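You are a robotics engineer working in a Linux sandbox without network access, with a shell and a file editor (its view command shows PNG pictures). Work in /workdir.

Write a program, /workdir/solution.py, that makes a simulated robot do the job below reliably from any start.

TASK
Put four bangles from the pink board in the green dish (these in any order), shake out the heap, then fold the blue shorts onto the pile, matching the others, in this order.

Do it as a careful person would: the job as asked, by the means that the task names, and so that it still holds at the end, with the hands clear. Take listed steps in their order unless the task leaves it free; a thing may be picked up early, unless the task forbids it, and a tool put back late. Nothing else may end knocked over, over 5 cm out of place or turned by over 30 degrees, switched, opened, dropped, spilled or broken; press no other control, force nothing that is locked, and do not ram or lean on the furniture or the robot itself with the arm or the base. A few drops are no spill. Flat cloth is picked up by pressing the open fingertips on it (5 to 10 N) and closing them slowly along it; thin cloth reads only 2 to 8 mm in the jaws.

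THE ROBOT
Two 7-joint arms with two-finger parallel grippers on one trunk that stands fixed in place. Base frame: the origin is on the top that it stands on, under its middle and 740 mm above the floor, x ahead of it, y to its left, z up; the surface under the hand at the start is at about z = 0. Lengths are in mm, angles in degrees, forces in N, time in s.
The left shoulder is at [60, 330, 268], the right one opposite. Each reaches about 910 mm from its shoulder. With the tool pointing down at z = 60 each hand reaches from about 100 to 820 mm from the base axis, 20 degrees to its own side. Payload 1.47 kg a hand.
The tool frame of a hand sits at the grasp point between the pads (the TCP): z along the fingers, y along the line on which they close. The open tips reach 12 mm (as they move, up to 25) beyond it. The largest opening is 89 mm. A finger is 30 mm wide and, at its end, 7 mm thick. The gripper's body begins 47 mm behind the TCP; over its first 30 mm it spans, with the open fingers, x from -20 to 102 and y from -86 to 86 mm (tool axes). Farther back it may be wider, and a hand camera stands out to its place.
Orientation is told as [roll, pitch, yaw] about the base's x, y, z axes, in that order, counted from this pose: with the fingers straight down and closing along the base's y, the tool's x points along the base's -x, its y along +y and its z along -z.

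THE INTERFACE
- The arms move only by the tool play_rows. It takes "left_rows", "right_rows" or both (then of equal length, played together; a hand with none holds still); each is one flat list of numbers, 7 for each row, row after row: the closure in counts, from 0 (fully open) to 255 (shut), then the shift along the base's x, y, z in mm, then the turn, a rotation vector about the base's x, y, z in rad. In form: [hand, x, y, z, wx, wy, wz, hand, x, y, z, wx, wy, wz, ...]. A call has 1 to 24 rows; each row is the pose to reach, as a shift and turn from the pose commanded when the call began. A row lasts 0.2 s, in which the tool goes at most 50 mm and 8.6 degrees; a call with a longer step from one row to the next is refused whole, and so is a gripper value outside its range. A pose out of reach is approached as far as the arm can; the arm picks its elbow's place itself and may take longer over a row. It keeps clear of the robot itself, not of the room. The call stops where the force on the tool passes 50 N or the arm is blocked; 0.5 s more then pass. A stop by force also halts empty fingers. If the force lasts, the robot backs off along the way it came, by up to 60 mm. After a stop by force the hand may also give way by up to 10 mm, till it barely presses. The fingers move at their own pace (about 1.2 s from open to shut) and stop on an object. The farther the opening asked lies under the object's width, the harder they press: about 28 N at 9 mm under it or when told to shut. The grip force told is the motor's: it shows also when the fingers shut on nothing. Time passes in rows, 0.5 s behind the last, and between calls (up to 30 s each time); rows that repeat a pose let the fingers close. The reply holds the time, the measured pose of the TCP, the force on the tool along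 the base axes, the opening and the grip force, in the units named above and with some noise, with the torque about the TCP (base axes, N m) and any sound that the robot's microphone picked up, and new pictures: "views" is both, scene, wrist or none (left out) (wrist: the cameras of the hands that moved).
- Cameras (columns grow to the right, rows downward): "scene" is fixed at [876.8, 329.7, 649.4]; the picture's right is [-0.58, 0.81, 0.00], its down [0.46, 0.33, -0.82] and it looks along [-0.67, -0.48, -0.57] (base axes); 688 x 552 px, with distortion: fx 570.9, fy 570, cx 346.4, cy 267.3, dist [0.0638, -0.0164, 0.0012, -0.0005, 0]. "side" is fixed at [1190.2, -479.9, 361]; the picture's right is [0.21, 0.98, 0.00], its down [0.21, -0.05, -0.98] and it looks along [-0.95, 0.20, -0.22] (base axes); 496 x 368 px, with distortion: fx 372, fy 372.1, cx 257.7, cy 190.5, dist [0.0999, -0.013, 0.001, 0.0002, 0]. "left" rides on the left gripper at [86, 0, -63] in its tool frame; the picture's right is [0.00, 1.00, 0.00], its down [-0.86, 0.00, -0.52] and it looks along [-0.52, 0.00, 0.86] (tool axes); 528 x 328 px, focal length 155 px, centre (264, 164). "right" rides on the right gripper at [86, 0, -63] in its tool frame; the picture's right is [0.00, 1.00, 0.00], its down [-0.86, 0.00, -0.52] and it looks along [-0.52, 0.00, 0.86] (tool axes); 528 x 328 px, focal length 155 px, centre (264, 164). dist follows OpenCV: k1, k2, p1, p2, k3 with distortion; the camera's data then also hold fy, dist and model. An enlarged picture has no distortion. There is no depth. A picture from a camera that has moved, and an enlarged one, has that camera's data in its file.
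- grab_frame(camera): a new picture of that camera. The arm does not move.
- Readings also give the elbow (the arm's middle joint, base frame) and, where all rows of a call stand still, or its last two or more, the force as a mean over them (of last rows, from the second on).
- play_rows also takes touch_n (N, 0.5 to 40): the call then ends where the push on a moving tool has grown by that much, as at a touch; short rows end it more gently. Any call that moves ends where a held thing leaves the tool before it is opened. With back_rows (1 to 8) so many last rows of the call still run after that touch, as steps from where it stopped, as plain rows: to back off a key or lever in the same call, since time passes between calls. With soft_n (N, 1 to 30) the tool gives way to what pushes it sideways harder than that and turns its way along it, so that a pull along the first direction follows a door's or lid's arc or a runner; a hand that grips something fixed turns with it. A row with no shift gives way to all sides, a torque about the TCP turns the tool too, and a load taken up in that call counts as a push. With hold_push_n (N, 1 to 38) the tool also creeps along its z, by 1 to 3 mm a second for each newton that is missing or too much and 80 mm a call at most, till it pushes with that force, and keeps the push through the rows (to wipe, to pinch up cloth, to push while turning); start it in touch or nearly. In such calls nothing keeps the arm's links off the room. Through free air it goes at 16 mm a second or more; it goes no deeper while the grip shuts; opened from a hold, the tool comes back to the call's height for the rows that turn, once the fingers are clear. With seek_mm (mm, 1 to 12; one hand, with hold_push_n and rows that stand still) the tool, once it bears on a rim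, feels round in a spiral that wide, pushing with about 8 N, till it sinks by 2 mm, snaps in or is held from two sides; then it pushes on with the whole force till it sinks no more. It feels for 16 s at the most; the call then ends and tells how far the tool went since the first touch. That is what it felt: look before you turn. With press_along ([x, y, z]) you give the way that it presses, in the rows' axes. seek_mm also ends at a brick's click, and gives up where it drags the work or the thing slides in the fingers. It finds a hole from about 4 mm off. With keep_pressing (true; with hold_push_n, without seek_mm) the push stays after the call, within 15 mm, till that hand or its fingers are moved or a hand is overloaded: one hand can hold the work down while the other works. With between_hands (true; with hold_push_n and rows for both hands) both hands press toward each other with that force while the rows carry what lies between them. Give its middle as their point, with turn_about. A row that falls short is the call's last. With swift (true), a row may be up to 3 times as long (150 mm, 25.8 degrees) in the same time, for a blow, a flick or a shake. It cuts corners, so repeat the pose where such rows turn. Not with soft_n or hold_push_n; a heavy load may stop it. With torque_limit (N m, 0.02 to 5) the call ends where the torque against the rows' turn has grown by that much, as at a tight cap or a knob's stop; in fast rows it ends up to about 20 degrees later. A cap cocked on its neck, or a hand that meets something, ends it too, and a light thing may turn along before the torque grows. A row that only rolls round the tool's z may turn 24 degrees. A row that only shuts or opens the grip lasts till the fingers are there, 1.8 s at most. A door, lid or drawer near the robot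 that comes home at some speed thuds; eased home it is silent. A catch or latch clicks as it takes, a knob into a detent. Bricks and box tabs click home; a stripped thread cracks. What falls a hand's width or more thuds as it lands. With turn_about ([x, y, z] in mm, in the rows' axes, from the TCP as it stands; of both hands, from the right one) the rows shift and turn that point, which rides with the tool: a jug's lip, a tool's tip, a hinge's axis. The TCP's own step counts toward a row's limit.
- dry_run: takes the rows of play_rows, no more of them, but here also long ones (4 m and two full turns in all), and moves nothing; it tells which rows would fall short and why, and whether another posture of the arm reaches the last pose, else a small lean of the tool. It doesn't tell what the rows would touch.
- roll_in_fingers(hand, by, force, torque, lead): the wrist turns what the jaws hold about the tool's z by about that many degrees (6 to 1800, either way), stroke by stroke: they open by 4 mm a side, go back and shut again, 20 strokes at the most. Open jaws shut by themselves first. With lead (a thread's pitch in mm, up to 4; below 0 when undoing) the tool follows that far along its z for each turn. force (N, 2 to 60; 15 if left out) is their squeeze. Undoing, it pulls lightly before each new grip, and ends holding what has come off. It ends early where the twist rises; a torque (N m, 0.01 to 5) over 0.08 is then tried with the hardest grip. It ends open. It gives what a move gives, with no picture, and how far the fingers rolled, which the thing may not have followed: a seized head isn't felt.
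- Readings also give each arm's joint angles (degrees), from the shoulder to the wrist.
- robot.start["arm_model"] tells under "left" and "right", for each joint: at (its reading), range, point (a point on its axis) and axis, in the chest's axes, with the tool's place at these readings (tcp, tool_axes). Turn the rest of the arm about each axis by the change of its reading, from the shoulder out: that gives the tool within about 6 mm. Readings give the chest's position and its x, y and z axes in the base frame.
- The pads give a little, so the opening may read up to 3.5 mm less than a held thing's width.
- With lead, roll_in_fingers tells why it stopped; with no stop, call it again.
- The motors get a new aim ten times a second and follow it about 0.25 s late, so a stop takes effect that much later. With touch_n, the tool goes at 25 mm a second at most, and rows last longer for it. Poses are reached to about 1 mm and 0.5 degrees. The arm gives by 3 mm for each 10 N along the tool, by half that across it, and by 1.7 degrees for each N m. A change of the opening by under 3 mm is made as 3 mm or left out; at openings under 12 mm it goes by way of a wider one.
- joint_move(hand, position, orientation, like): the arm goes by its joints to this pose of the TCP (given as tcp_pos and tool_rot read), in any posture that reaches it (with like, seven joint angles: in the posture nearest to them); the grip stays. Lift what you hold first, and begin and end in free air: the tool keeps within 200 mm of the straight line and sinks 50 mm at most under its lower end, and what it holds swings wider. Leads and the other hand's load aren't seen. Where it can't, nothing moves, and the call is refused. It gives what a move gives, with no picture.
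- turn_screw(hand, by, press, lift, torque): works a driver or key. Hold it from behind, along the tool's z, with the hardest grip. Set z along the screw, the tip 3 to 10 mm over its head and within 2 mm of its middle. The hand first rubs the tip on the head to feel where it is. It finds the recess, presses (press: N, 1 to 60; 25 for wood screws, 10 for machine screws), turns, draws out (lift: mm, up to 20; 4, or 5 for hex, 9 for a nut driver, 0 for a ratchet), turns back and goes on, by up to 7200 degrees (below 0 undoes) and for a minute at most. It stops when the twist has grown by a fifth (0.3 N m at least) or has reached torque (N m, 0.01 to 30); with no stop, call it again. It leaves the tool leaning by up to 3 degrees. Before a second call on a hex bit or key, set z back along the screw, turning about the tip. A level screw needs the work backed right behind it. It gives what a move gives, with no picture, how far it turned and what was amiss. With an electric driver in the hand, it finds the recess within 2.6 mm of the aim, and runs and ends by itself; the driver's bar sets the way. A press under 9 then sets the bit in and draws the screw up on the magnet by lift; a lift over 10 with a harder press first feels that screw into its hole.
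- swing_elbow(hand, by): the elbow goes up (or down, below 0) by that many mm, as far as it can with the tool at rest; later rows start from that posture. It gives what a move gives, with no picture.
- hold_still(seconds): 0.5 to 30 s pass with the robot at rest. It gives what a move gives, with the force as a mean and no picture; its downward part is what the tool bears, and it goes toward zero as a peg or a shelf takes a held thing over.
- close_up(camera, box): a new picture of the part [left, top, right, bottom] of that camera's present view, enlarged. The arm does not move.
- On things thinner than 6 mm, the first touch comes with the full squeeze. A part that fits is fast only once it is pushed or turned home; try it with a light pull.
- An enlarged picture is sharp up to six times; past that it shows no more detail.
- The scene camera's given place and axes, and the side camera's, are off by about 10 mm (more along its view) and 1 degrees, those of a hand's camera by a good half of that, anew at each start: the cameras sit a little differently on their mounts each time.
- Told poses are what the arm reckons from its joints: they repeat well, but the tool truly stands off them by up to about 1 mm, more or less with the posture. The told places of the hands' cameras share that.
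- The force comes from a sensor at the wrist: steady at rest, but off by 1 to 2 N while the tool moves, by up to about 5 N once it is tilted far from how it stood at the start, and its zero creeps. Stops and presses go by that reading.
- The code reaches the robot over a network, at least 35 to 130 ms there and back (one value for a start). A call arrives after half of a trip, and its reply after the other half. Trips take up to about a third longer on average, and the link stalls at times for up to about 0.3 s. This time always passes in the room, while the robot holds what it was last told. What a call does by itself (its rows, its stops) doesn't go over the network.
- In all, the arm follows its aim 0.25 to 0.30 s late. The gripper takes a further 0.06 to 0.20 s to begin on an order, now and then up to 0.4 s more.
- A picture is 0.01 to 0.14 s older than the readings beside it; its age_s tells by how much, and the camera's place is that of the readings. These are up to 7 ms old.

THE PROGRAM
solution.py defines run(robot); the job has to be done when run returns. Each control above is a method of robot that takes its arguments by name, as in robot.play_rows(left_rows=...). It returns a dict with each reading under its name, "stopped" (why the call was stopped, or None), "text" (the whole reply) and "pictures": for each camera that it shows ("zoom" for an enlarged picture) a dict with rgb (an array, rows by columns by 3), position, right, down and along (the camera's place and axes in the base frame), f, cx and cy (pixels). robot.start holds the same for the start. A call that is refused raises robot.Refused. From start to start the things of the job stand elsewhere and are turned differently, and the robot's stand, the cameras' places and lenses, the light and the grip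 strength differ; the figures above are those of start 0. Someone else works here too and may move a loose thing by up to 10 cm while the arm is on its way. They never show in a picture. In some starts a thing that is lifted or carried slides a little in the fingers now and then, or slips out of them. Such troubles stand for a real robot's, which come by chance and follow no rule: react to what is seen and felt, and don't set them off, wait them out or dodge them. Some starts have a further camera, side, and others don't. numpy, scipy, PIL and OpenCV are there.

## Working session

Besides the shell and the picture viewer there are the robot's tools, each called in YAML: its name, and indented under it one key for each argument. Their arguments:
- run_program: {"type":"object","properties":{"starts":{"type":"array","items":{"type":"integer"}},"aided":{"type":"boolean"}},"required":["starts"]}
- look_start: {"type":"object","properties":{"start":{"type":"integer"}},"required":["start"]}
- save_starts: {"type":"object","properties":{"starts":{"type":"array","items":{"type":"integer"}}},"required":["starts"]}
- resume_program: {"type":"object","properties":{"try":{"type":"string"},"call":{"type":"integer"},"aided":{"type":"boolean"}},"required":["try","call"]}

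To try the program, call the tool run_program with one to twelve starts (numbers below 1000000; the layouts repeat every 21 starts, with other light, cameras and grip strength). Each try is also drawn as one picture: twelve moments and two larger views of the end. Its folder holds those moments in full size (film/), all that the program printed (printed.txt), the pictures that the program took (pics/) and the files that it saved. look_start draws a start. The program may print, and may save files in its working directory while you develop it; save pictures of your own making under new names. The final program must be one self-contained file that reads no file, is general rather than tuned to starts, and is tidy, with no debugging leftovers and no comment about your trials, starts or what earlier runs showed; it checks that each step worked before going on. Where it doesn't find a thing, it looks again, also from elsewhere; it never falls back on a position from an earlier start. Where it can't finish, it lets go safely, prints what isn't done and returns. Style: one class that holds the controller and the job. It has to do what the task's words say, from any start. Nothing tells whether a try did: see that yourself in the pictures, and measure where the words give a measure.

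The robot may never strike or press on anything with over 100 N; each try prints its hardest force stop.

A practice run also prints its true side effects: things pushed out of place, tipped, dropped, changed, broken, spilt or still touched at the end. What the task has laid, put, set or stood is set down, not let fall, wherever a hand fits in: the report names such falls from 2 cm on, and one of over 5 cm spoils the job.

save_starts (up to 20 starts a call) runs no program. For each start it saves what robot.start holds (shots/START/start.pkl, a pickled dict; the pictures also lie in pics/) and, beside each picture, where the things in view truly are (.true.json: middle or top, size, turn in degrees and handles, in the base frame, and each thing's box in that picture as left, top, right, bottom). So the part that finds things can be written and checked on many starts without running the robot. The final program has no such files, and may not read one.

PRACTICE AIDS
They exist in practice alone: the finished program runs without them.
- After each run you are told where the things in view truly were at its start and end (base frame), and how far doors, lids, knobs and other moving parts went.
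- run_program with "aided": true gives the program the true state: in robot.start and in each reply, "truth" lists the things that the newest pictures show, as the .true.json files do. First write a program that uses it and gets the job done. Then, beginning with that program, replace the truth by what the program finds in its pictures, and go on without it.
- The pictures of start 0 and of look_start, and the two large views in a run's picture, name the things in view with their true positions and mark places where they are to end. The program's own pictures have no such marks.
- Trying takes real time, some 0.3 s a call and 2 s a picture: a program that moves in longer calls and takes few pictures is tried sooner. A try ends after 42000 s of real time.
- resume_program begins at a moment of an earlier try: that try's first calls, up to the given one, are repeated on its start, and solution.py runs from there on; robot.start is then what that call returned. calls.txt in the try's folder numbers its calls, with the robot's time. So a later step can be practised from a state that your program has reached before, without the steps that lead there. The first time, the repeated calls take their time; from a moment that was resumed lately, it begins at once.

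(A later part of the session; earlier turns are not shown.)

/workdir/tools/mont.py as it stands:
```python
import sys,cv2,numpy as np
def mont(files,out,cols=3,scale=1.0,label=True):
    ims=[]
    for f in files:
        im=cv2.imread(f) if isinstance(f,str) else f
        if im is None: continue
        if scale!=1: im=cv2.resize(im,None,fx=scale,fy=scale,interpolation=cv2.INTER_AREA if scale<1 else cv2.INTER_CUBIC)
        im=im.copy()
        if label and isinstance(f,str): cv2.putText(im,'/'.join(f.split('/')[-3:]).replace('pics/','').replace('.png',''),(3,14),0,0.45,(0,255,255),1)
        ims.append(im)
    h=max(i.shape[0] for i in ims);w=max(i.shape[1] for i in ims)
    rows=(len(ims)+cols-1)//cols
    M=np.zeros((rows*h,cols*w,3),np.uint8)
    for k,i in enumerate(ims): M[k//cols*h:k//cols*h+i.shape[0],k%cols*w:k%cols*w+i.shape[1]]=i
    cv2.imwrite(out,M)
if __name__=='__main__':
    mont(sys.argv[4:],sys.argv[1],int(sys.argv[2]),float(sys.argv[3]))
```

run_program:
  starts: [0,1,2,4,6,8,10,11,13,3,5,12]
  aided: true

```text
start 0: the program ran to its end; ended at 569 s after 361 calls; force stops 0; side effects: none; picture: runs/068_start0/film.png
truly, at the start (base frame, mm): bangle middle [531.0, -172.0, 14.0], turned 71.0 degrees; keep dish top [488.0, 99.0, 10.0], turned 86.0 degrees; bangle middle [431.0, -35.0, 15.0], turned -94.0 degrees; bangle middle [530.0, -62.0, 15.0], turned 27.0 degrees; bangle middle [430.0, -318.0, 9.0], turned 39.0 degrees; blue denim shorts middle [187.0, -687.0, 33.0], its own corners (two of the hem, then the upper outer ends) [[115.0, -749.0, 1.0], [232.0, -732.0, 1.0], [238.0, -666.0, 3.0], [64.0, -624.0, 6.0]], the middle of its top edge [225.0, -589.0, 1.0], 24% lying open; folded cream shorts middle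 [245.0, 32.0, 34.0], turned 88.0 degrees; pink board middle [330.0, 19.0, 3.0], turned 86.0 degrees; folded black shorts middle [253.0, 29.0, 15.0], turned 85.0 degrees; green dish middle [488.0, 99.0, 19.0], turned 86.0 degrees
truly, at the end (base frame, mm): bangle middle [531.0, -172.0, 14.0], turned 71.0 degrees; keep dish top [488.0, 99.0, 10.0], turned 86.0 degrees; bangle middle [431.0, -35.0, 15.0], turned -94.0 degrees; bangle middle [530.0, -62.0, 15.0], turned 27.0 degrees; bangle middle [277.0, -337.0, 29.0], turned 8.0 degrees; blue denim shorts middle [349.0, -644.0, 12.0], its own corners (two of the hem, then the upper outer ends) [[637.0, -721.0, 19.0], [-1.0, -784.0, 4.0], [221.0, -516.0, 18.0], [567.0, -524.0, 14.0]], the middle of its top edge [404.0, -473.0, 2.0], 56% lying open; yellow small plug middle [341.0, 345.0, 6.0], turned 90.0 degrees; yellow wide plug middle [340.0, 405.0, 6.0], turned 90.0 degrees; white small plug middle [339.0, 459.0, 6.0], turned 90.0 degrees; yellow lead middle [459.0, 375.0, 2.0]; white wide plug middle [340.0, 519.0, 6.0], turned 90.0 degrees; white lead middle [460.0, 489.0, 2.0]
truly, parts that move: pink mailer left inner wall turns from 90 (shut) to 0 (open) degrees: 0 at the start, 0 to 0 on the way, 0 at the end; pink mailer left front ear turns from 90 (shut) to 0 (open) degrees: -0 at the start, -0 to -0 on the way, -0 at the end; pink mailer left wall top turns from 90 (shut) to 0 (open) degrees: 0 at the start, 0 to 0 on the way, 0 at the end; pink mailer left outer wall turns from 90 (shut) to 0 (open) degrees: 0 at the start, 0 to 0 on the way, 0 at the end

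start 1: the program ran to its end; ended at 554 s after 335 calls; force stops 0; side effects: none; picture: runs/068_start1/film.png
truly, at the start (base frame, mm): bangle middle [553.0, -103.0, 13.0], turned 87.0 degrees; keep dish top [471.0, 159.0, 10.0], turned 89.0 degrees; bangle middle [424.0, -61.0, 15.0], turned -91.0 degrees; bangle middle [507.0, 18.0, 15.0], turned -91.0 degrees; bangle middle [421.0, 22.0, 15.0], turned -91.0 degrees; blue denim shorts middle [241.0, -706.0, 33.0], its own corners (two of the hem, then the upper outer ends) [[173.0, -774.0, 1.0], [288.0, -748.0, 1.0], [290.0, -682.0, 3.0], [114.0, -652.0, 6.0]], the middle of its top edge [272.0, -606.0, 1.0], 24% lying open; folded cream shorts middle [232.0, 80.0, 34.0], turned 90.0 degrees; folded black shorts middle [242.0, 81.0, 15.0], turned 88.0 degrees; pink board middle [318.0, 71.0, 3.0], turned 89.0 degrees; green dish middle [471.0, 159.0, 19.0], turned 89.0 degrees
truly, at the end (base frame, mm): bangle middle [553.0, -103.0, 13.0], turned 87.0 degrees; keep dish top [471.0, 159.0, 10.0], turned 89.0 degrees; bangle middle [424.0, -61.0, 15.0], turned -91.0 degrees; bangle middle [507.0, 18.0, 15.0], turned -91.0 degrees; bangle middle [421.0, 22.0, 15.0], turned -91.0 degrees; blue denim shorts middle [213.0, -597.0, 23.0], its own corners (two of the hem, then the upper outer ends) [[545.0, -490.0, 11.0], [237.0, -618.0, 3.0], [-11.0, -767.0, 6.0], [111.0, -542.0, 2.0]], the middle of its top edge [56.0, -593.0, 25.0], 38% lying open; yellow small plug middle [341.0, 395.0, 6.0], turned 90.0 degrees; yellow wide plug middle [340.0, 455.0, 6.0], turned 90.0 degrees; yellow lead middle [459.0, 425.0, 2.0]; white small plug middle [339.0, 509.0, 6.0], turned 90.0 degrees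; green dish middle [471.0, 159.0, 19.0], turned 89.0 degrees; white wide plug middle [340.0, 569.0, 6.0], turned 90.0 degrees; folded cream shorts middle [232.0, 80.0, 34.0], turned 90.0 degrees
truly, parts that move: pink mailer left inner wall turns from 90 (shut) to 0 (open) degrees: 0 at the start, 0 to 0 on the way, 0 at the end; pink mailer left front ear turns from 90 (shut) to 0 (open) degrees: -0 at the start, -0 to -0 on the way, -0 at the end; pink mailer left wall top turns from 90 (shut) to 0 (open) degrees: 0 at the start, 0 to 0 on the way, 0 at the end

start 2: the program ran to its end; ended at 520 s after 307 calls; force stops 0; side effects: none; picture: runs/068_start2/film.png
truly, at the start (base frame, mm): bangle middle [571.0, -136.0, 15.0], turned -28.0 degrees; keep dish top [486.0, -1.0, 10.0], turned 91.0 degrees; bangle middle [531.0, -223.0, 15.0], turned -89.0 degrees; bangle middle [472.0, -364.0, 9.0], turned -30.0 degrees; bangle middle [439.0, -139.0, 15.0], turned -89.0 degrees; blue denim shorts middle [248.0, -807.0, 33.0], its own corners (two of the hem, then the upper outer ends) [[186.0, -879.0, 1.0], [300.0, -845.0, 1.0], [296.0, -778.0, 3.0], [117.0, -763.0, 6.0]], the middle of its top edge [272.0, -704.0, 1.0], 24% lying open; green dish middle [486.0, -1.0, 19.0], turned 91.0 degrees; pink board middle [335.0, -92.0, 3.0], turned 91.0 degrees; folded cream shorts middle [249.0, -86.0, 34.0], turned 92.0 degrees; folded black shorts middle [259.0, -83.0, 15.0], turned 89.0 degrees
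truly, at the end (base frame, mm): bangle middle [571.0, -136.0, 15.0], turned -28.0 degrees; keep dish top [486.0, -1.0, 10.0], turned 91.0 degrees; bangle middle [531.0, -223.0, 15.0], turned -89.0 degrees; bangle middle [472.0, -364.0, 9.0], turned -30.0 degrees; bangle middle [439.0, -139.0, 15.0], turned -89.0 degrees; blue denim shorts middle [202.0, -579.0, 19.0], its own corners (two of the hem, then the upper outer ends) [[258.0, -398.0, 2.0], [319.0, -595.0, 2.0], [16.0, -769.0, 16.0], [283.0, -708.0, 16.0]], the middle of its top edge [206.0, -739.0, 9.0], 42% lying open; yellow wide plug middle [340.0, 355.0, 6.0], turned 90.0 degrees; yellow small plug middle [341.0, 295.0, 6.0], turned 90.0 degrees; white small plug middle [339.0, 409.0, 6.0], turned 90.0 degrees; white wide plug middle [340.0, 469.0, 6.0], turned 90.0 degrees; yellow lead middle [459.0, 325.0, 2.0]; white lead middle [460.0, 439.0, 2.0]; wiring chart middle [100.0, 610.0, 172.0], turned 90.0 degrees
truly, parts that move: pink mailer left front ear turns from 90 (shut) to 0 (open) degrees: -0 at the start, -0 to -0 on the way, -0 at the end; pink mailer front wall turns from 90 (shut) to 0 (open) degrees: 0 at the start, 0 to 0 on the way, 0 at the end

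start 4: the program ran to its end; ended at 527 s after 316 calls; force stops 0; side effects: none; picture: runs/068_start4/film.png
truly, at the start (base frame, mm): bangle middle [429.0, -249.0, 9.0], turned 140.0 degrees; keep dish top [464.0, 177.0, 10.0], turned 94.0 degrees; bangle middle [521.0, -43.0, 15.0], turned -86.0 degrees; bangle middle [425.0, 36.0, 15.0], turned -86.0 degrees; bangle middle [547.0, 45.0, 15.0], turned -112.0 degrees; blue denim shorts middle [115.0, -661.0, 33.0], its own corners (two of the hem, then the upper outer ends) [[43.0, -723.0, 1.0], [160.0, -706.0, 1.0], [166.0, -640.0, 3.0], [-8.0, -598.0, 6.0]], the middle of its top edge [153.0, -563.0, 1.0], 24% lying open; folded cream shorts middle [232.0, 79.0, 34.0], turned 95.0 degrees; folded black shorts middle [241.0, 85.0, 15.0], turned 92.0 degrees; pink board middle [318.0, 77.0, 3.0], turned 94.0 degrees; green dish middle [464.0, 177.0, 19.0], turned 94.0 degrees
truly, at the end (base frame, mm): bangle middle [420.0, -248.0, 9.0], turned 136.0 degrees; keep dish top [464.0, 177.0, 10.0], turned 94.0 degrees; bangle middle [521.0, -43.0, 15.0], turned -86.0 degrees; bangle middle [425.0, 36.0, 15.0], turned -86.0 degrees; bangle middle [547.0, 45.0, 15.0], turned -112.0 degrees; blue denim shorts middle [278.0, -542.0, 18.0], its own corners (two of the hem, then the upper outer ends) [[383.0, -491.0, 1.0], [-8.0, -742.0, 24.0], [351.0, -505.0, 56.0], [333.0, -388.0, 2.0]], the middle of its top edge [368.0, -402.0, 46.0], 39% lying open; yellow small plug middle [341.0, 395.0, 6.0], turned 90.0 degrees; yellow wide plug middle [340.0, 455.0, 6.0], turned 90.0 degrees; yellow lead middle [459.0, 425.0, 2.0]; white small plug middle [339.0, 509.0, 6.0], turned 90.0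 degrees; green dish middle [464.0, 177.0, 19.0], turned 94.0 degrees; folded cream shorts middle [232.0, 79.0, 34.0], turned 95.0 degrees; white wide plug middle [340.0, 569.0, 6.0], turned 90.0 degrees
truly, parts that move: pink mailer left front ear turns from 90 (shut) to 0 (open) degrees: -0 at the start, -0 to -0 on the way, -0 at the end; pink mailer left inner wall turns from 90 (shut) to 0 (open) degrees: 0 at the start, 0 to 0 on the way, 0 at the end; pink mailer left wall top turns from 90 (shut) to 0 (open) degrees: 0 at the start, 0 to 0 on the way, 0 at the end; pink mailer left outer wall turns from 90 (shut) to 0 (open) degrees: 0 at the start, 0 to 0 on the way, 0 at the end

start 6: the program ran to its end; ended at 534 s after 325 calls; force stops 0; side effects: none; picture: runs/068_start6/film.png
truly, at the start (base frame, mm): bangle middle [564.0, 55.0, 15.0], turned 175.0 degrees; keep dish top [479.0, 171.0, 10.0], turned 93.0 degrees; bangle middle [533.0, -49.0, 15.0], turned -87.0 degrees; bangle middle [414.0, -273.0, 9.0], turned -2.0 degrees; bangle middle [438.0, 31.0, 15.0], turned -87.0 degrees; blue denim shorts middle [98.0, -720.0, 33.0], its own corners (two of the hem, then the upper outer ends) [[54.0, -805.0, 1.0], [156.0, -746.0, 1.0], [138.0, -682.0, 3.0], [-40.0, -708.0, 6.0]], the middle of its top edge [97.0, -615.0, 1.0], 24% lying open; pink board middle [331.0, 74.0, 3.0], turned 93.0 degrees; green dish middle [479.0, 171.0, 19.0], turned 93.0 degrees; folded cream shorts middle [245.0, 77.0, 34.0], turned 94.0 degrees; folded black shorts middle [254.0, 83.0, 15.0], turned 91.0 degrees
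truly, at the end (base frame, mm): bangle middle [564.0, 55.0, 15.0], turned 175.0 degrees; keep dish top [479.0, 171.0, 10.0], turned 93.0 degrees; bangle middle [533.0, -49.0, 15.0], turned -87.0 degrees; bangle middle [415.0, -268.0, 9.0], turned -16.0 degrees; bangle middle [438.0, 31.0, 15.0], turned -87.0 degrees; blue denim shorts middle [214.0, -552.0, 19.0], its own corners (two of the hem, then the upper outer ends) [[407.0, -419.0, 2.0], [60.0, -689.0, 2.0], [279.0, -731.0, 19.0], [435.0, -422.0, 40.0]], the middle of its top edge [354.0, -584.0, 10.0], 42% lying open; yellow small plug middle [341.0, 395.0, 6.0], turned 90.0 degrees; yellow wide plug middle [340.0, 455.0, 6.0], turned 90.0 degrees; yellow lead middle [459.0, 425.0, 2.0]; white small plug middle [339.0, 509.0, 6.0], turned 90.0 degrees; green dish middle [479.0, 171.0, 19.0], turned 93.0 degrees; folded cream shorts middle [245.0, 77.0, 34.0], turned 94.0 degrees; white wide plug middle [340.0, 569.0, 6.0], turned 90.0 degrees
truly, parts that move: pink mailer left front ear turns from 90 (shut) to 0 (open) degrees: -0 at the start, -0 to -0 on the way, -0 at the end; pink mailer left inner wall turns from 90 (shut) to 0 (open) degrees: 0 at the start, 0 to 0 on the way, 0 at the end; pink mailer left wall top turns from 90 (shut) to 0 (open) degrees: 0 at the start, 0 to 0 on the way, 0 at the end

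start 8: the program ran to its end; ended at 585 s after 322 calls; force stops 0; side effects: none; picture: runs/068_start8/film.png
truly, at the start (base frame, mm): bangle middle [426.0, -56.0, 15.0], turned -84.0 degrees; keep dish top [459.0, 86.0, 10.0], turned 96.0 degrees; bangle middle [517.0, -38.0, 15.0], turned -74.0 degrees; bangle middle [544.0, -143.0, 15.0], turned 36.0 degrees; bangle middle [395.0, -342.0, 9.0], turned -135.0 degrees; blue denim shorts middle [107.0, -794.0, 33.0], its own corners (two of the hem, then the upper outer ends) [[29.0, -850.0, 1.0], [147.0, -843.0, 1.0], [159.0, -777.0, 3.0], [-11.0, -721.0, 6.0]], the middle of its top edge [153.0, -700.0, 1.0], 24% lying open; folded cream shorts middle [232.0, -22.0, 34.0], turned 98.0 degrees; folded black shorts middle [240.0, -19.0, 15.0], turned 95.0 degrees; pink board middle [318.0, -20.0, 3.0], turned 96.0 degrees; green dish middle [459.0, 86.0, 19.0], turned 96.0 degrees
truly, at the end (base frame, mm): bangle middle [50.0, -709.0, 9.0], turned 75.0 degrees; keep dish top [459.0, 86.0, 10.0], turned 96.0 degrees; bangle middle [517.0, -38.0, 15.0], turned -74.0 degrees; bangle middle [544.0, -143.0, 15.0], turned 36.0 degrees; blue denim shorts middle [211.0, -593.0, 19.0], its own corners (two of the hem, then the upper outer ends) [[254.0, -424.0, 1.0], [264.0, -663.0, 1.0], [-11.0, -775.0, 11.0], [287.0, -694.0, 24.0]], the middle of its top edge [175.0, -729.0, 30.0], 39% lying open; bangle middle [426.0, -56.0, 15.0], turned -84.0 degrees; yellow wide plug middle [340.0, 355.0, 6.0], turned 90.0 degrees; yellow small plug middle [341.0, 295.0, 6.0], turned 90.0 degrees; white small plug middle [339.0, 409.0, 6.0], turned 90.0 degrees; white wide plug middle [340.0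, 469.0, 6.0], turned 90.0 degrees; yellow lead middle [459.0, 325.0, 2.0]; white lead middle [460.0, 439.0, 2.0]; wiring chart middle [100.0, 610.0, 172.0], turned 90.0 degrees

start 10: the program ran to its end; ended at 600 s after 350 calls; force stops 0; side effects: none; picture: runs/068_start10/film.png
truly, at the start (base frame, mm): bangle middle [412.0, -311.0, 9.0], turned -72.0 degrees; keep dish top [497.0, 123.0, 10.0], turned 89.0 degrees; bangle middle [447.0, -14.0, 15.0], turned -91.0 degrees; bangle middle [537.0, -101.0, 15.0], turned -91.0 degrees; bangle middle [546.0, -4.0, 15.0], turned 18.0 degrees; blue denim shorts middle [196.0, -817.0, 30.0], its own corners (two of the hem, then the upper outer ends) [[136.0, -885.0, -12.0], [248.0, -853.0, 1.0], [243.0, -786.0, 3.0], [64.0, -775.0, 6.0]], the middle of its top edge [218.0, -713.0, 1.0], 24% lying open; folded cream shorts middle [258.0, 44.0, 34.0], turned 90.0 degrees; folded black shorts middle [268.0, 45.0, 15.0], turned 88.0 degrees; pink board middle [344.0, 35.0, 3.0], turned 89.0 degrees; green dish middle [497.0, 123.0, 19.0], turned 89.0 degrees
truly, at the end (base frame, mm): bangle middle [439.0, -310.0, 9.0], turned -77.0 degrees; keep dish top [497.0, 123.0, 10.0], turned 89.0 degrees; bangle middle [447.0, -14.0, 15.0], turned -91.0 degrees; bangle middle [537.0, -101.0, 15.0], turned -91.0 degrees; bangle middle [546.0, -4.0, 15.0], turned 18.0 degrees; blue denim shorts middle [225.0, -591.0, 19.0], its own corners (two of the hem, then the upper outer ends) [[266.0, -591.0, 1.0], [544.0, -491.0, 2.0], [159.0, -594.0, 2.0], [-21.0, -753.0, 8.0]], the middle of its top edge [40.0, -582.0, 10.0], 40% lying open; yellow small plug middle [341.0, 345.0, 6.0], turned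 90.0 degrees; yellow wide plug middle [340.0, 405.0, 6.0], turned 90.0 degrees; white small plug middle [339.0, 459.0, 6.0], turned 90.0 degrees; yellow lead middle [459.0, 375.0, 2.0]; white wide plug middle [340.0, 519.0, 6.0], turned 90.0 degrees; white lead middle [460.0, 489.0, 2.0]

start 11: the program ran to its end; ended at 560 s after 304 calls; force stops 0; side effects: hub chart was pushed out of place; picture: runs/068_start11/film.png
truly, at the start (base frame, mm): bangle middle [462.0, -340.0, 9.0], turned 117.0 degrees; keep dish top [461.0, 50.0, 10.0], turned 93.0 degrees; bangle middle [547.0, -88.0, 15.0], turned -128.0 degrees; bangle middle [421.0, -91.0, 15.0], turned -87.0 degrees; bangle middle [550.0, -183.0, 15.0], turned -141.0 degrees; blue denim shorts middle [230.0, -821.0, 33.0], its own corners (two of the hem, then the upper outer ends) [[180.0, -903.0, 1.0], [286.0, -851.0, 1.0], [272.0, -786.0, 3.0], [93.0, -800.0, 6.0]], the middle of its top edge [236.0, -717.0, 1.0], 24% lying open; folded cream shorts middle [229.0, -47.0, 34.0], turned 95.0 degrees; pink board middle [315.0, -49.0, 3.0], turned 93.0 degrees; green dish middle [461.0, 50.0, 19.0], turned 93.0 degrees; folded black shorts middle [237.0, -41.0, 15.0], turned 92.0 degrees
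truly, at the end (base frame, mm): bangle middle [459.0, -337.0, 9.0], turned 118.0 degrees; keep dish top [461.0, 50.0, 10.0], turned 93.0 degrees; bangle middle [548.0, -88.0, 15.0], turned -128.0 degrees; bangle middle [422.0, -91.0, 15.0], turned -87.0 degrees; bangle middle [553.0, -184.0, 15.0], turned -140.0 degrees; blue denim shorts middle [314.0, -567.0, 13.0], its own corners (two of the hem, then the upper outer ends) [[-23.0, -729.0, 18.0], [460.0, -512.0, 2.0], [591.0, -534.0, 2.0], [328.0, -475.0, 32.0]], the middle of its top edge [483.0, -559.0, 17.0], 45% lying open; yellow wide plug middle [340.0, 355.0, 6.0], turned 90.0 degrees; yellow small plug middle [341.0, 295.0, 6.0], turned 90.0 degrees; white small plug middle [339.0, 409.0, 6.0], turned 90.0 degrees; white wide plug middle [340.0, 469.0, 6.0], turned 90.0 degrees; yellow lead middle [459.0, 325.0, 2.0]; white lead middle [460.0, 439.0, 2.0]
truly, parts that move: pink mailer left front ear turns from 90 (shut) to 0 (open) degrees: -0 at the start, -0 to -0 on the way, -0 at the end; pink mailer front wall turns from 90 (shut) to 0 (open) degrees: 0 at the start, 0 to 0 on the way, 0 at the end

start 13: the program ran to its end; ended at 551 s after 312 calls; force stops 0; side effects: none; picture: runs/068_start13/film.png
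truly, at the start (base frame, mm): bangle middle [427.0, 5.0, 15.0], turned -83.0 degrees; keep dish top [458.0, 147.0, 10.0], turned 97.0 degrees; bangle middle [528.0, -69.0, 15.0], turned -83.0 degrees; bangle middle [482.0, -272.0, 9.0], turned -159.0 degrees; bangle middle [531.0, 19.0, 15.0], turned 166.0 degrees; blue denim shorts middle [137.0, -642.0, 33.0], its own corners (two of the hem, then the upper outer ends) [[80.0, -719.0, 1.0], [190.0, -677.0, 1.0], [182.0, -611.0, 3.0], [3.0, -608.0, 6.0]], the middle of its top edge [153.0, -539.0, 1.0], 24% lying open; green dish middle [458.0, 147.0, 19.0], turned 97.0 degrees; pink board middle [318.0, 39.0, 3.0], turned 97.0 degrees; folded cream shorts middle [232.0, 36.0, 34.0], turned 98.0 degrees; folded black shorts middle [240.0, 38.0, 15.0], turned 96.0 degrees
truly, at the end (base frame, mm): bangle middle [427.0, 5.0, 15.0], turned -83.0 degrees; keep dish top [458.0, 147.0, 10.0], turned 97.0 degrees; bangle middle [528.0, -69.0, 15.0], turned -83.0 degrees; bangle middle [480.0, -278.0, 9.0], turned -160.0 degrees; bangle middle [531.0, 20.0, 15.0], turned 166.0 degrees; blue denim shorts middle [209.0, -599.0, 19.0], its own corners (two of the hem, then the upper outer ends) [[293.0, -656.0, 4.0], [368.0, -344.0, 10.0], [248.0, -637.0, 11.0], [-17.0, -768.0, 16.0]], the middle of its top edge [119.0, -744.0, 14.0], 41% lying open; yellow small plug middle [341.0, 395.0, 6.0], turned 90.0 degrees; yellow wide plug middle [340.0, 455.0, 6.0], turned 90.0 degrees; yellow lead middle [459.0, 425.0, 2.0]; green dish middle [458.0, 147.0, 19.0], turned 97.0 degrees
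truly, parts that move: pink mailer left outer wall turns from 90 (shut) to 0 (open) degrees: 0 at the start, 0 to 0 on the way, 0 at the end; pink mailer left front ear turns from 90 (shut) to 0 (open) degrees: -0 at the start, -0 to -0 on the way, -0 at the end; pink mailer front wall turns from 90 (shut) to 0 (open) degrees: 0 at the start, 0 to 0 on the way, 0 at the end

start 3: the program ran to its end; ended at 564 s after 341 calls; force stops 0; side effects: none; picture: runs/068_start3/film.png
truly, at the start (base frame, mm): bangle middle [527.0, -122.0, 15.0], turned 119.0 degrees; keep dish top [482.0, 121.0, 10.0], turned 87.0 degrees; bangle middle [543.0, -23.0, 15.0], turned 15.0 degrees; bangle middle [427.0, -14.0, 15.0], turned -93.0 degrees; bangle middle [426.0, -96.0, 15.0], turned -93.0 degrees; blue denim shorts middle [143.0, -727.0, 33.0], its own corners (two of the hem, then the upper outer ends) [[99.0, -812.0, 2.0], [201.0, -752.0, 1.0], [182.0, -689.0, 3.0], [5.0, -715.0, 6.0]], the middle of its top edge [142.0, -622.0, 1.0], 24% lying open; green dish middle [482.0, 121.0, 19.0], turned 87.0 degrees; pink board middle [326.0, 40.0, 3.0], turned 87.0 degrees; folded cream shorts middle [241.0, 52.0, 34.0], turned 88.0 degrees; folded black shorts middle [249.0, 50.0, 15.0], turned 85.0 degrees
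truly, at the end (base frame, mm): bangle middle [517.0, 152.0, 19.0], turned 163.0 degrees; keep dish top [483.0, 121.0, 10.0], turned 87.0 degrees; bangle middle [454.0, 155.0, 19.0], turned 17.0 degrees; bangle middle [513.0, 89.0, 19.0], turned -53.0 degrees; bangle middle [451.0, 92.0, 19.0], turned 120.0 degrees; blue denim shorts middle [323.0, -581.0, 15.0], its own corners (two of the hem, then the upper outer ends) [[623.0, -628.0, 29.0], [2.0, -772.0, 2.0], [210.0, -572.0, 3.0], [439.0, -499.0, 1.0]], the middle of its top edge [287.0, -406.0, 8.0], 52% lying open; yellow small plug middle [341.0, 395.0, 6.0], turned 90.0 degrees; yellow wide plug middle [340.0, 455.0, 6.0], turned 90.0 degrees; yellow lead middle [459.0, 425.0, 2.0]; white small plug middle [339.0, 509.0, 6.0], turned 90.0 degrees; white wide plug middle [340.0, 569.0, 6.0], turned 90.0 degrees; green dish middle [483.0, 121.0, 19.0], turned 87.0 degrees

start 5: the program ran to its end; ended at 543 s after 342 calls; force stops 0; side effects: none; picture: runs/068_start5/film.png
truly, at the start (base frame, mm): bangle middle [516.0, 38.0, 15.0], turned -89.0 degrees; keep dish top [477.0, 178.0, 10.0], turned 91.0 degrees; bangle middle [522.0, -45.0, 15.0], turned -89.0 degrees; bangle middle [401.0, -269.0, 9.0], turned 169.0 degrees; bangle middle [430.0, 39.0, 15.0], turned -89.0 degrees; blue denim shorts middle [173.0, -789.0, 27.0], its own corners (two of the hem, then the upper outer ends) [[86.0, -826.0, -1.0], [205.0, -830.0, -14.0], [229.0, -781.0, 3.0], [72.0, -692.0, 6.0]], the middle of its top edge [237.0, -703.0, 1.0], 23% lying open; folded cream shorts middle [240.0, 92.0, 34.0], turned 92.0 degrees; pink board middle [326.0, 86.0, 3.0], turned 91.0 degrees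; folded black shorts middle [249.0, 95.0, 15.0], turned 89.0 degrees; green dish middle [477.0, 178.0, 19.0], turned 91.0 degrees
truly, at the end (base frame, mm): bangle middle [507.0, 210.0, 19.0], turned -92.0 degrees; keep dish top [477.0, 178.0, 10.0], turned 91.0 degrees; bangle middle [445.0, 209.0, 19.0], turned -85.0 degrees; bangle middle [509.0, 148.0, 19.0], turned -87.0 degrees; bangle middle [446.0, 147.0, 19.0], turned 173.0 degrees; blue denim shorts middle [236.0, -555.0, 18.0], its own corners (two of the hem, then the upper outer ends) [[11.0, -772.0, 11.0], [240.0, -380.0, 3.0], [384.0, -489.0, 28.0], [182.0, -484.0, 17.0]], the middle of its top edge [254.0, -540.0, 32.0], 43% lying open; yellow small plug middle [341.0, 395.0, 6.0], turned 90.0 degrees; yellow wide plug middle [340.0, 455.0, 6.0], turned 90.0 degrees; yellow lead middle [459.0, 425.0, 2.0]; white small plug middle [339.0, 509.0, 6.0], turned 90.0 degrees; green dish middle [477.0, 178.0, 19.0], turned 91.0 degrees; folded cream shorts middle [240.0, 92.0, 34.0], turned 92.0 degrees; pink board middle [326.0, 86.0, 3.0], turned 91.0 degrees
truly, parts that move: pink mailer front wall turns from 90 (shut) to 0 (open) degrees: 0 at the start, 0 to 0 on the way, 0 at the end; pink mailer right front ear turns from 90 (shut) to 0 (open) degrees: -0 at the start, -0 to -0 on the way, -0 at the end; pink mailer left front ear turns from 90 (shut) to 0 (open) degrees: -0 at the start, -0 to -0 on the way, -0 at the end; pink mailer right outer wall turns from 90 (shut) to 0 (open) degrees: 0 at the start, 0 to 0 on the way, 0 at the end; pink mailer left inner wall turns from 90 (shut) to 0 (open) degrees: 0 at the start, 0 to 0 on the way, 0 at the end; pink mailer left wall top turns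 from 90 (shut) to 0 (open) degrees: 0 at the start, 0 to 0 on the way, 0 at the end; pink mailer left outer wall turns from 90 (shut) to 0 (open) degrees: 0 at the start, 0 to 0 on the way, 0 at the end; pink mailer right wall top turns from 90 (shut) to 0 (open) degrees: 0 at the start, 0 to 0 on the way, 0 at the end

start 12: the program ran to its end; ended at 562 s after 357 calls; force stops 0; side effects: none; picture: runs/068_start12/film.png
truly, at the start (base frame, mm): bangle middle [531.0, -229.0, 15.0], turned 29.0 degrees; keep dish top [495.0, 10.0, 10.0], turned 88.0 degrees; bangle middle [419.0, -339.0, 9.0], turned -60.0 degrees; bangle middle [582.0, -120.0, 15.0], turned -165.0 degrees; bangle middle [442.0, -126.0, 15.0], turned -92.0 degrees; blue denim shorts middle [220.0, -822.0, 33.0], its own corners (two of the hem, then the upper outer ends) [[132.0, -859.0, 1.0], [249.0, -879.0, 1.0], [275.0, -817.0, 3.0], [122.0, -725.0, 6.0]], the middle of its top edge [287.0, -741.0, 1.0], 24% lying open; folded cream shorts middle [254.0, -65.0, 34.0], turned 90.0 degrees; folded black shorts middle [264.0, -65.0, 15.0], turned 87.0 degrees; pink board middle [340.0, -75.0, 3.0], turned 88.0 degrees; green dish middle [495.0, 10.0, 19.0], turned 88.0 degrees
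truly, at the end (base frame, mm): bangle middle [528.0, 40.0, 19.0], turned -127.0 degrees; keep dish top [495.0, 10.0, 10.0], turned 88.0 degrees; bangle middle [464.0, 42.0, 19.0], turned -152.0 degrees; bangle middle [525.0, -23.0, 19.0], turned 22.0 degrees; bangle middle [462.0, -20.0, 19.0], turned -59.0 degrees; blue denim shorts middle [231.0, -561.0, 23.0], its own corners (two of the hem, then the upper outer ends) [[270.0, -422.0, 2.0], [49.0, -783.0, 5.0], [302.0, -501.0, 15.0], [430.0, -535.0, 5.0]], the middle of its top edge [315.0, -642.0, 34.0], 39% lying open; yellow wide plug middle [340.0, 355.0, 6.0], turned 90.0 degrees; yellow small plug middle [341.0, 295.0, 6.0], turned 90.0 degrees; white small plug middle [339.0, 409.0, 6.0], turned 90.0 degrees; yellow lead middle [459.0, 325.0, 2.0]; white wide plug middle [340.0, 469.0, 6.0], turned 90.0 degrees; white lead middle [460.0, 439.0, 2.0]
```

```bash
cd /workdir; cp src/job_066.py solution.py; grep -nE "joint_move left|^(lay_open|halve|put_down|stretch_and|take_free|with)" runs/068_start11/log.txt | sed 's/f\[[^]]*\] //g; s/| r p.*//' | head -14 | cut -c1-150; echo; for s in 3 5 12; do grep -E "  folded|  end own|pressed|^with" runs/068_start$s/log.txt | sed 's/box.*//; s/ q\[.*//' | head -8| cut -c1-170; done; python3 - <<'EOF'
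import cv2,glob,sys
sys.path[:0]=['/workdir/tools']
from mont import mont
fs=sorted(glob.glob('/workdir/runs/068_start11/film/*.png'))
out=[]
for f in [fs[i] for i in (0,1,2,3,4,5,6,11)]:
    im=cv2.resize(cv2.imread(f),(344,276));cv2.putText(im,f.split('_')[-1][:-4],(3,12),0,.45,(0,255,255));out.append(im)
mont(out,'tmp/a.png',4)
EOF
```

```text
1:  joint_move left [31, 6, 20, 94, -2, 80, -128] -> [2, -39, -1, 126, -1, 93, -119] None
17:take_free_corner #43 t=71 | l p[394, -353, 298] g7.9/15 q[42, 37, 20, 99, 155, 62, -173] 
18:stretch_and_shake #49 t=81 | l p[420, -281, 529] g7.7/15 q[46, 24, 8, 56, 28, 60, -43] 
20:lay_open #54 t=94 | l p[350, 130, 279] g88.8/0 q[68, -28, -28, 132, -13, 74, 17] 
33:  joint_move left [-24, 26, 88, 134, -23, 21, 72] -> [35, -25, 0, 132, 0, 72, 5] None
34:halve #84 t=161 | l p[350, 129, 280] g88.8/0 q[35, -24, 0, 132, 0, 73, 5] 
37:  joint_move left [48, -48, -27, 125, -20, 99, -94] -> [1, -39, -1, 126, -1, 93, -119] None
38:put_down #90 t=170 | l p[330, 330, 380] g88.3/0 q[1, -39, -1, 126, -1, 93, -119] 
59:put_down #135 t=269 | l p[330, 330, 380] g49.7/0 q[2, -39, -1, 126, -1, 93, -119] 
84:put_down #191 t=390 | l p[330, 330, 380] g49.7/0 q[2, -39, -1, 126, -1, 93, -119] 
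94:put_down #216 t=429 | l p[330, 330, 380] g49.7/0 q[2, -39, -1, 126, -1, 93, -119] 
104:put_down #243 t=472 | l p[330, 330, 380] g49.7/0 q[2, -39, -1, 126, -1, 93, -119] 
113:put_down #269 t=517 | l p[330, 330, 380] g49.7/0 q[2, -39, -1, 126, -1, 93, -119] 
122:put_down #297 t=560 | l p[330, 330, 380] g49.7/0 q[2, -39, -1, 126, -1, 93, -119] 

  folded [-2, 6, -5, -6] pile [373, -109, 38] -2.4
   end own [[175, 204, 63], [201, 177, 45], [142, 97, 87], [102, 71, 69]] neck [121, -74, 70] open 0.29 top 91.0 
  pressed #206 t=344 | r p[135, 67, 77] f[0, 0, 8] g30.4/1
  folded [-3, 6, -5, -6] pile [373, -109, 38] -2.4
   end own [[175, 204, 63], [201, 177, 45], [134, 102, 70], [101, 73, 67]] neck [120, -74, 69] open 0.29 top 88.0 
  pressed #217 t=356 | r p[135, 63, 75] f[-3, -5, 20] g0.0/22
  folded [-3, 5, -5, -6] pile [373, -109, 38] -2.4
   end own [[175, 204, 63], [201, 177, 45], [134, 102, 69], [100, 74, 65]] neck [120, -74, 69] open 0.29 top 88.0 
  folded [3, -14, -2, -7] pile [381, -61, 38] 2.3
   end own [[147, 242, 54], [182, 231, 45], [133, 117, 98], [116, 108, 56]] neck [120, -43, 66] open 0.28 top 98.0 
  pressed #219 t=376 | r p[130, 96, 78] f[2, -1, 9] g30.4/1
  folded [3, -14, -2, -7] pile [381, -61, 38] 2.3
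   end own [[147, 242, 54], [182, 231, 45], [126, 124, 87], [116, 111, 54]] neck [121, -44, 66] open 0.29 top 87.0 
  pressed #230 t=388 | r p[131, 91, 75] f[-1, -7, 20] g0.0/20
  folded [3, -15, -2, -6] pile [381, -61, 38] 2.3
   end own [[147, 242, 54], [182, 232, 45], [125, 125, 86], [116, 112, 54]] neck [121, -44, 66] open 0.29 top 86.0 
  folded [3, 1, -3, -7] pile [390, -220, 38] -0.8
   end own [[189, 77, 64], [216, 72, 45], [138, -17, 79], [117, -59, 55]] neck [145, -193, 72] open 0.29 top 88.0 
  pressed #222 t=370 | r p[147, -50, 75] f[0, 0, 8] g30.0/1
  folded [3, 0, -3, -7] pile [390, -220, 38] -0.8
   end own [[189, 77, 64], [216, 72, 45], [133, -15, 59], [117, -57, 53]] neck [144, -194, 71] open 0.29 top 82.0 
  pressed #236 t=385 | r p[147, -55, 74] f[-3, -3, 18] g0.0/23
  folded [3, 0, -3, -7] pile [390, -220, 38] -0.8
   end own [[189, 77, 64], [216, 72, 45], [134, -14, 59], [118, -56, 53]] neck [144, -193, 71] open 0.29 top 82.0 
```

View /workdir/tmp/a.png

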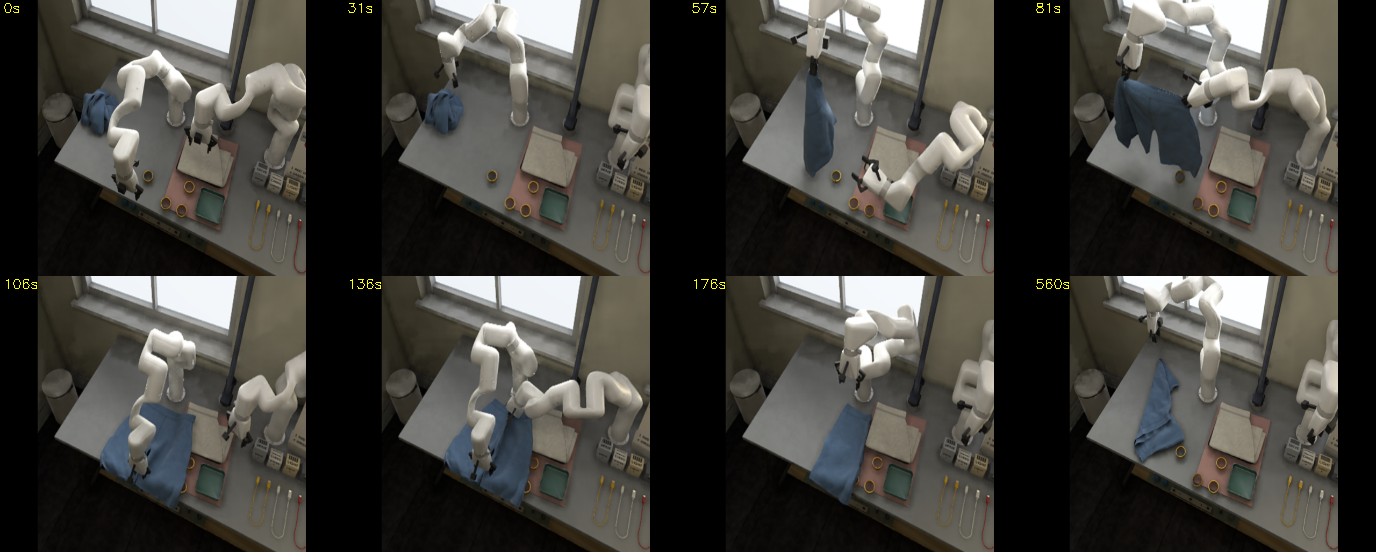

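```bash
cd /workdir; ls; ls runs | tail -30; cmp solution.py src/job_066.py && echo same_as_066; wc -l src/job.py src/job_066.py; diff src/job_066.py src/job.py; nproc
```

```text
pics
runs
shots
solution.py
src
start0
tmp
tools
064_start5
064_start6
064_start7
064_start9
065_start9
066_start20
066_start57
066_start58
066_start59
066_start60
066_start61
066_start63
066_start64
066_start65
066_start66
066_start67
066_start68
067_start65
068_start0
068_start1
068_start10
068_start11
068_start12
068_start13
068_start2
068_start3
068_start4
068_start5
068_start6
068_start8
same_as_066
  1198 src/job.py
  1190 src/job_066.py
  2388 total
841,842c841,842
<     def pick_anywhere(self, outline):
<         """Pinch the shorts with the right hand, as far as may be from where it last let go of them."""
---
>     def pick_tip(self, outline):
>         """Pinch the tip farthest from where the shorts were let go: what hung lowest is a corner."""
845,846c845,853
<         spot = max(self.inner_spots(outline), key=lambda spot: apart(spot, away), default=middle)
<         spin = heading(spot[:2] - SHOULDER["right"]) + 150
---
>         grips = []
>         for index in self.corners(outline, 18, 155)[0]:
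>             around = np.roll(outline, -index, axis=0)
>             inward = unit(heading(around[np.arange(-45, 46)].mean(axis=0) - around[0]))
>             spot = around[0] + 26 * inward
>             if self.within_reach(spot) and self.depth(spot, outline) > 10:
>                 grips.append((spot, inward))
>         spot, inward = max(grips, key=lambda grip: apart(grip[0], away), default=(middle, unit(0)))
>         spin = wrap(heading(inward), heading(spot[:2] - SHOULDER["right"]) + 165, 180)
848c855
<         self.pinch({"right": (spot, tool(spin))}, 50.0, 40)
---
>         self.pinch({"right": (spot, tool(spin))}, BITE, 40, inward=8 * inward)
1084,1086c1091,1094
<             self.travel("right", (470, -390, 680), 140, 35, 0, rest=5)
<             self.follow([{"right": ((340, -600, 370), tool(120, 18, -40))},
<                          {"right": ((50, -720, 50), tool(100))}], step=40)
---
>             self.travel("right", (540, -340, 690), 150, 35, 0, rest=5)
>             self.follow([{"right": (place, tool(*turn))} for place, turn in (
>                 ((400, -490, 380), (135, 18, -20)), ((190, -620, 120), (115,)), ((-20, -745, 45), (95,)))],
>                 step=40)
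1109c1117
<             self.pick_anywhere(outline)
---
>             self.pick_tip(outline)
2
```

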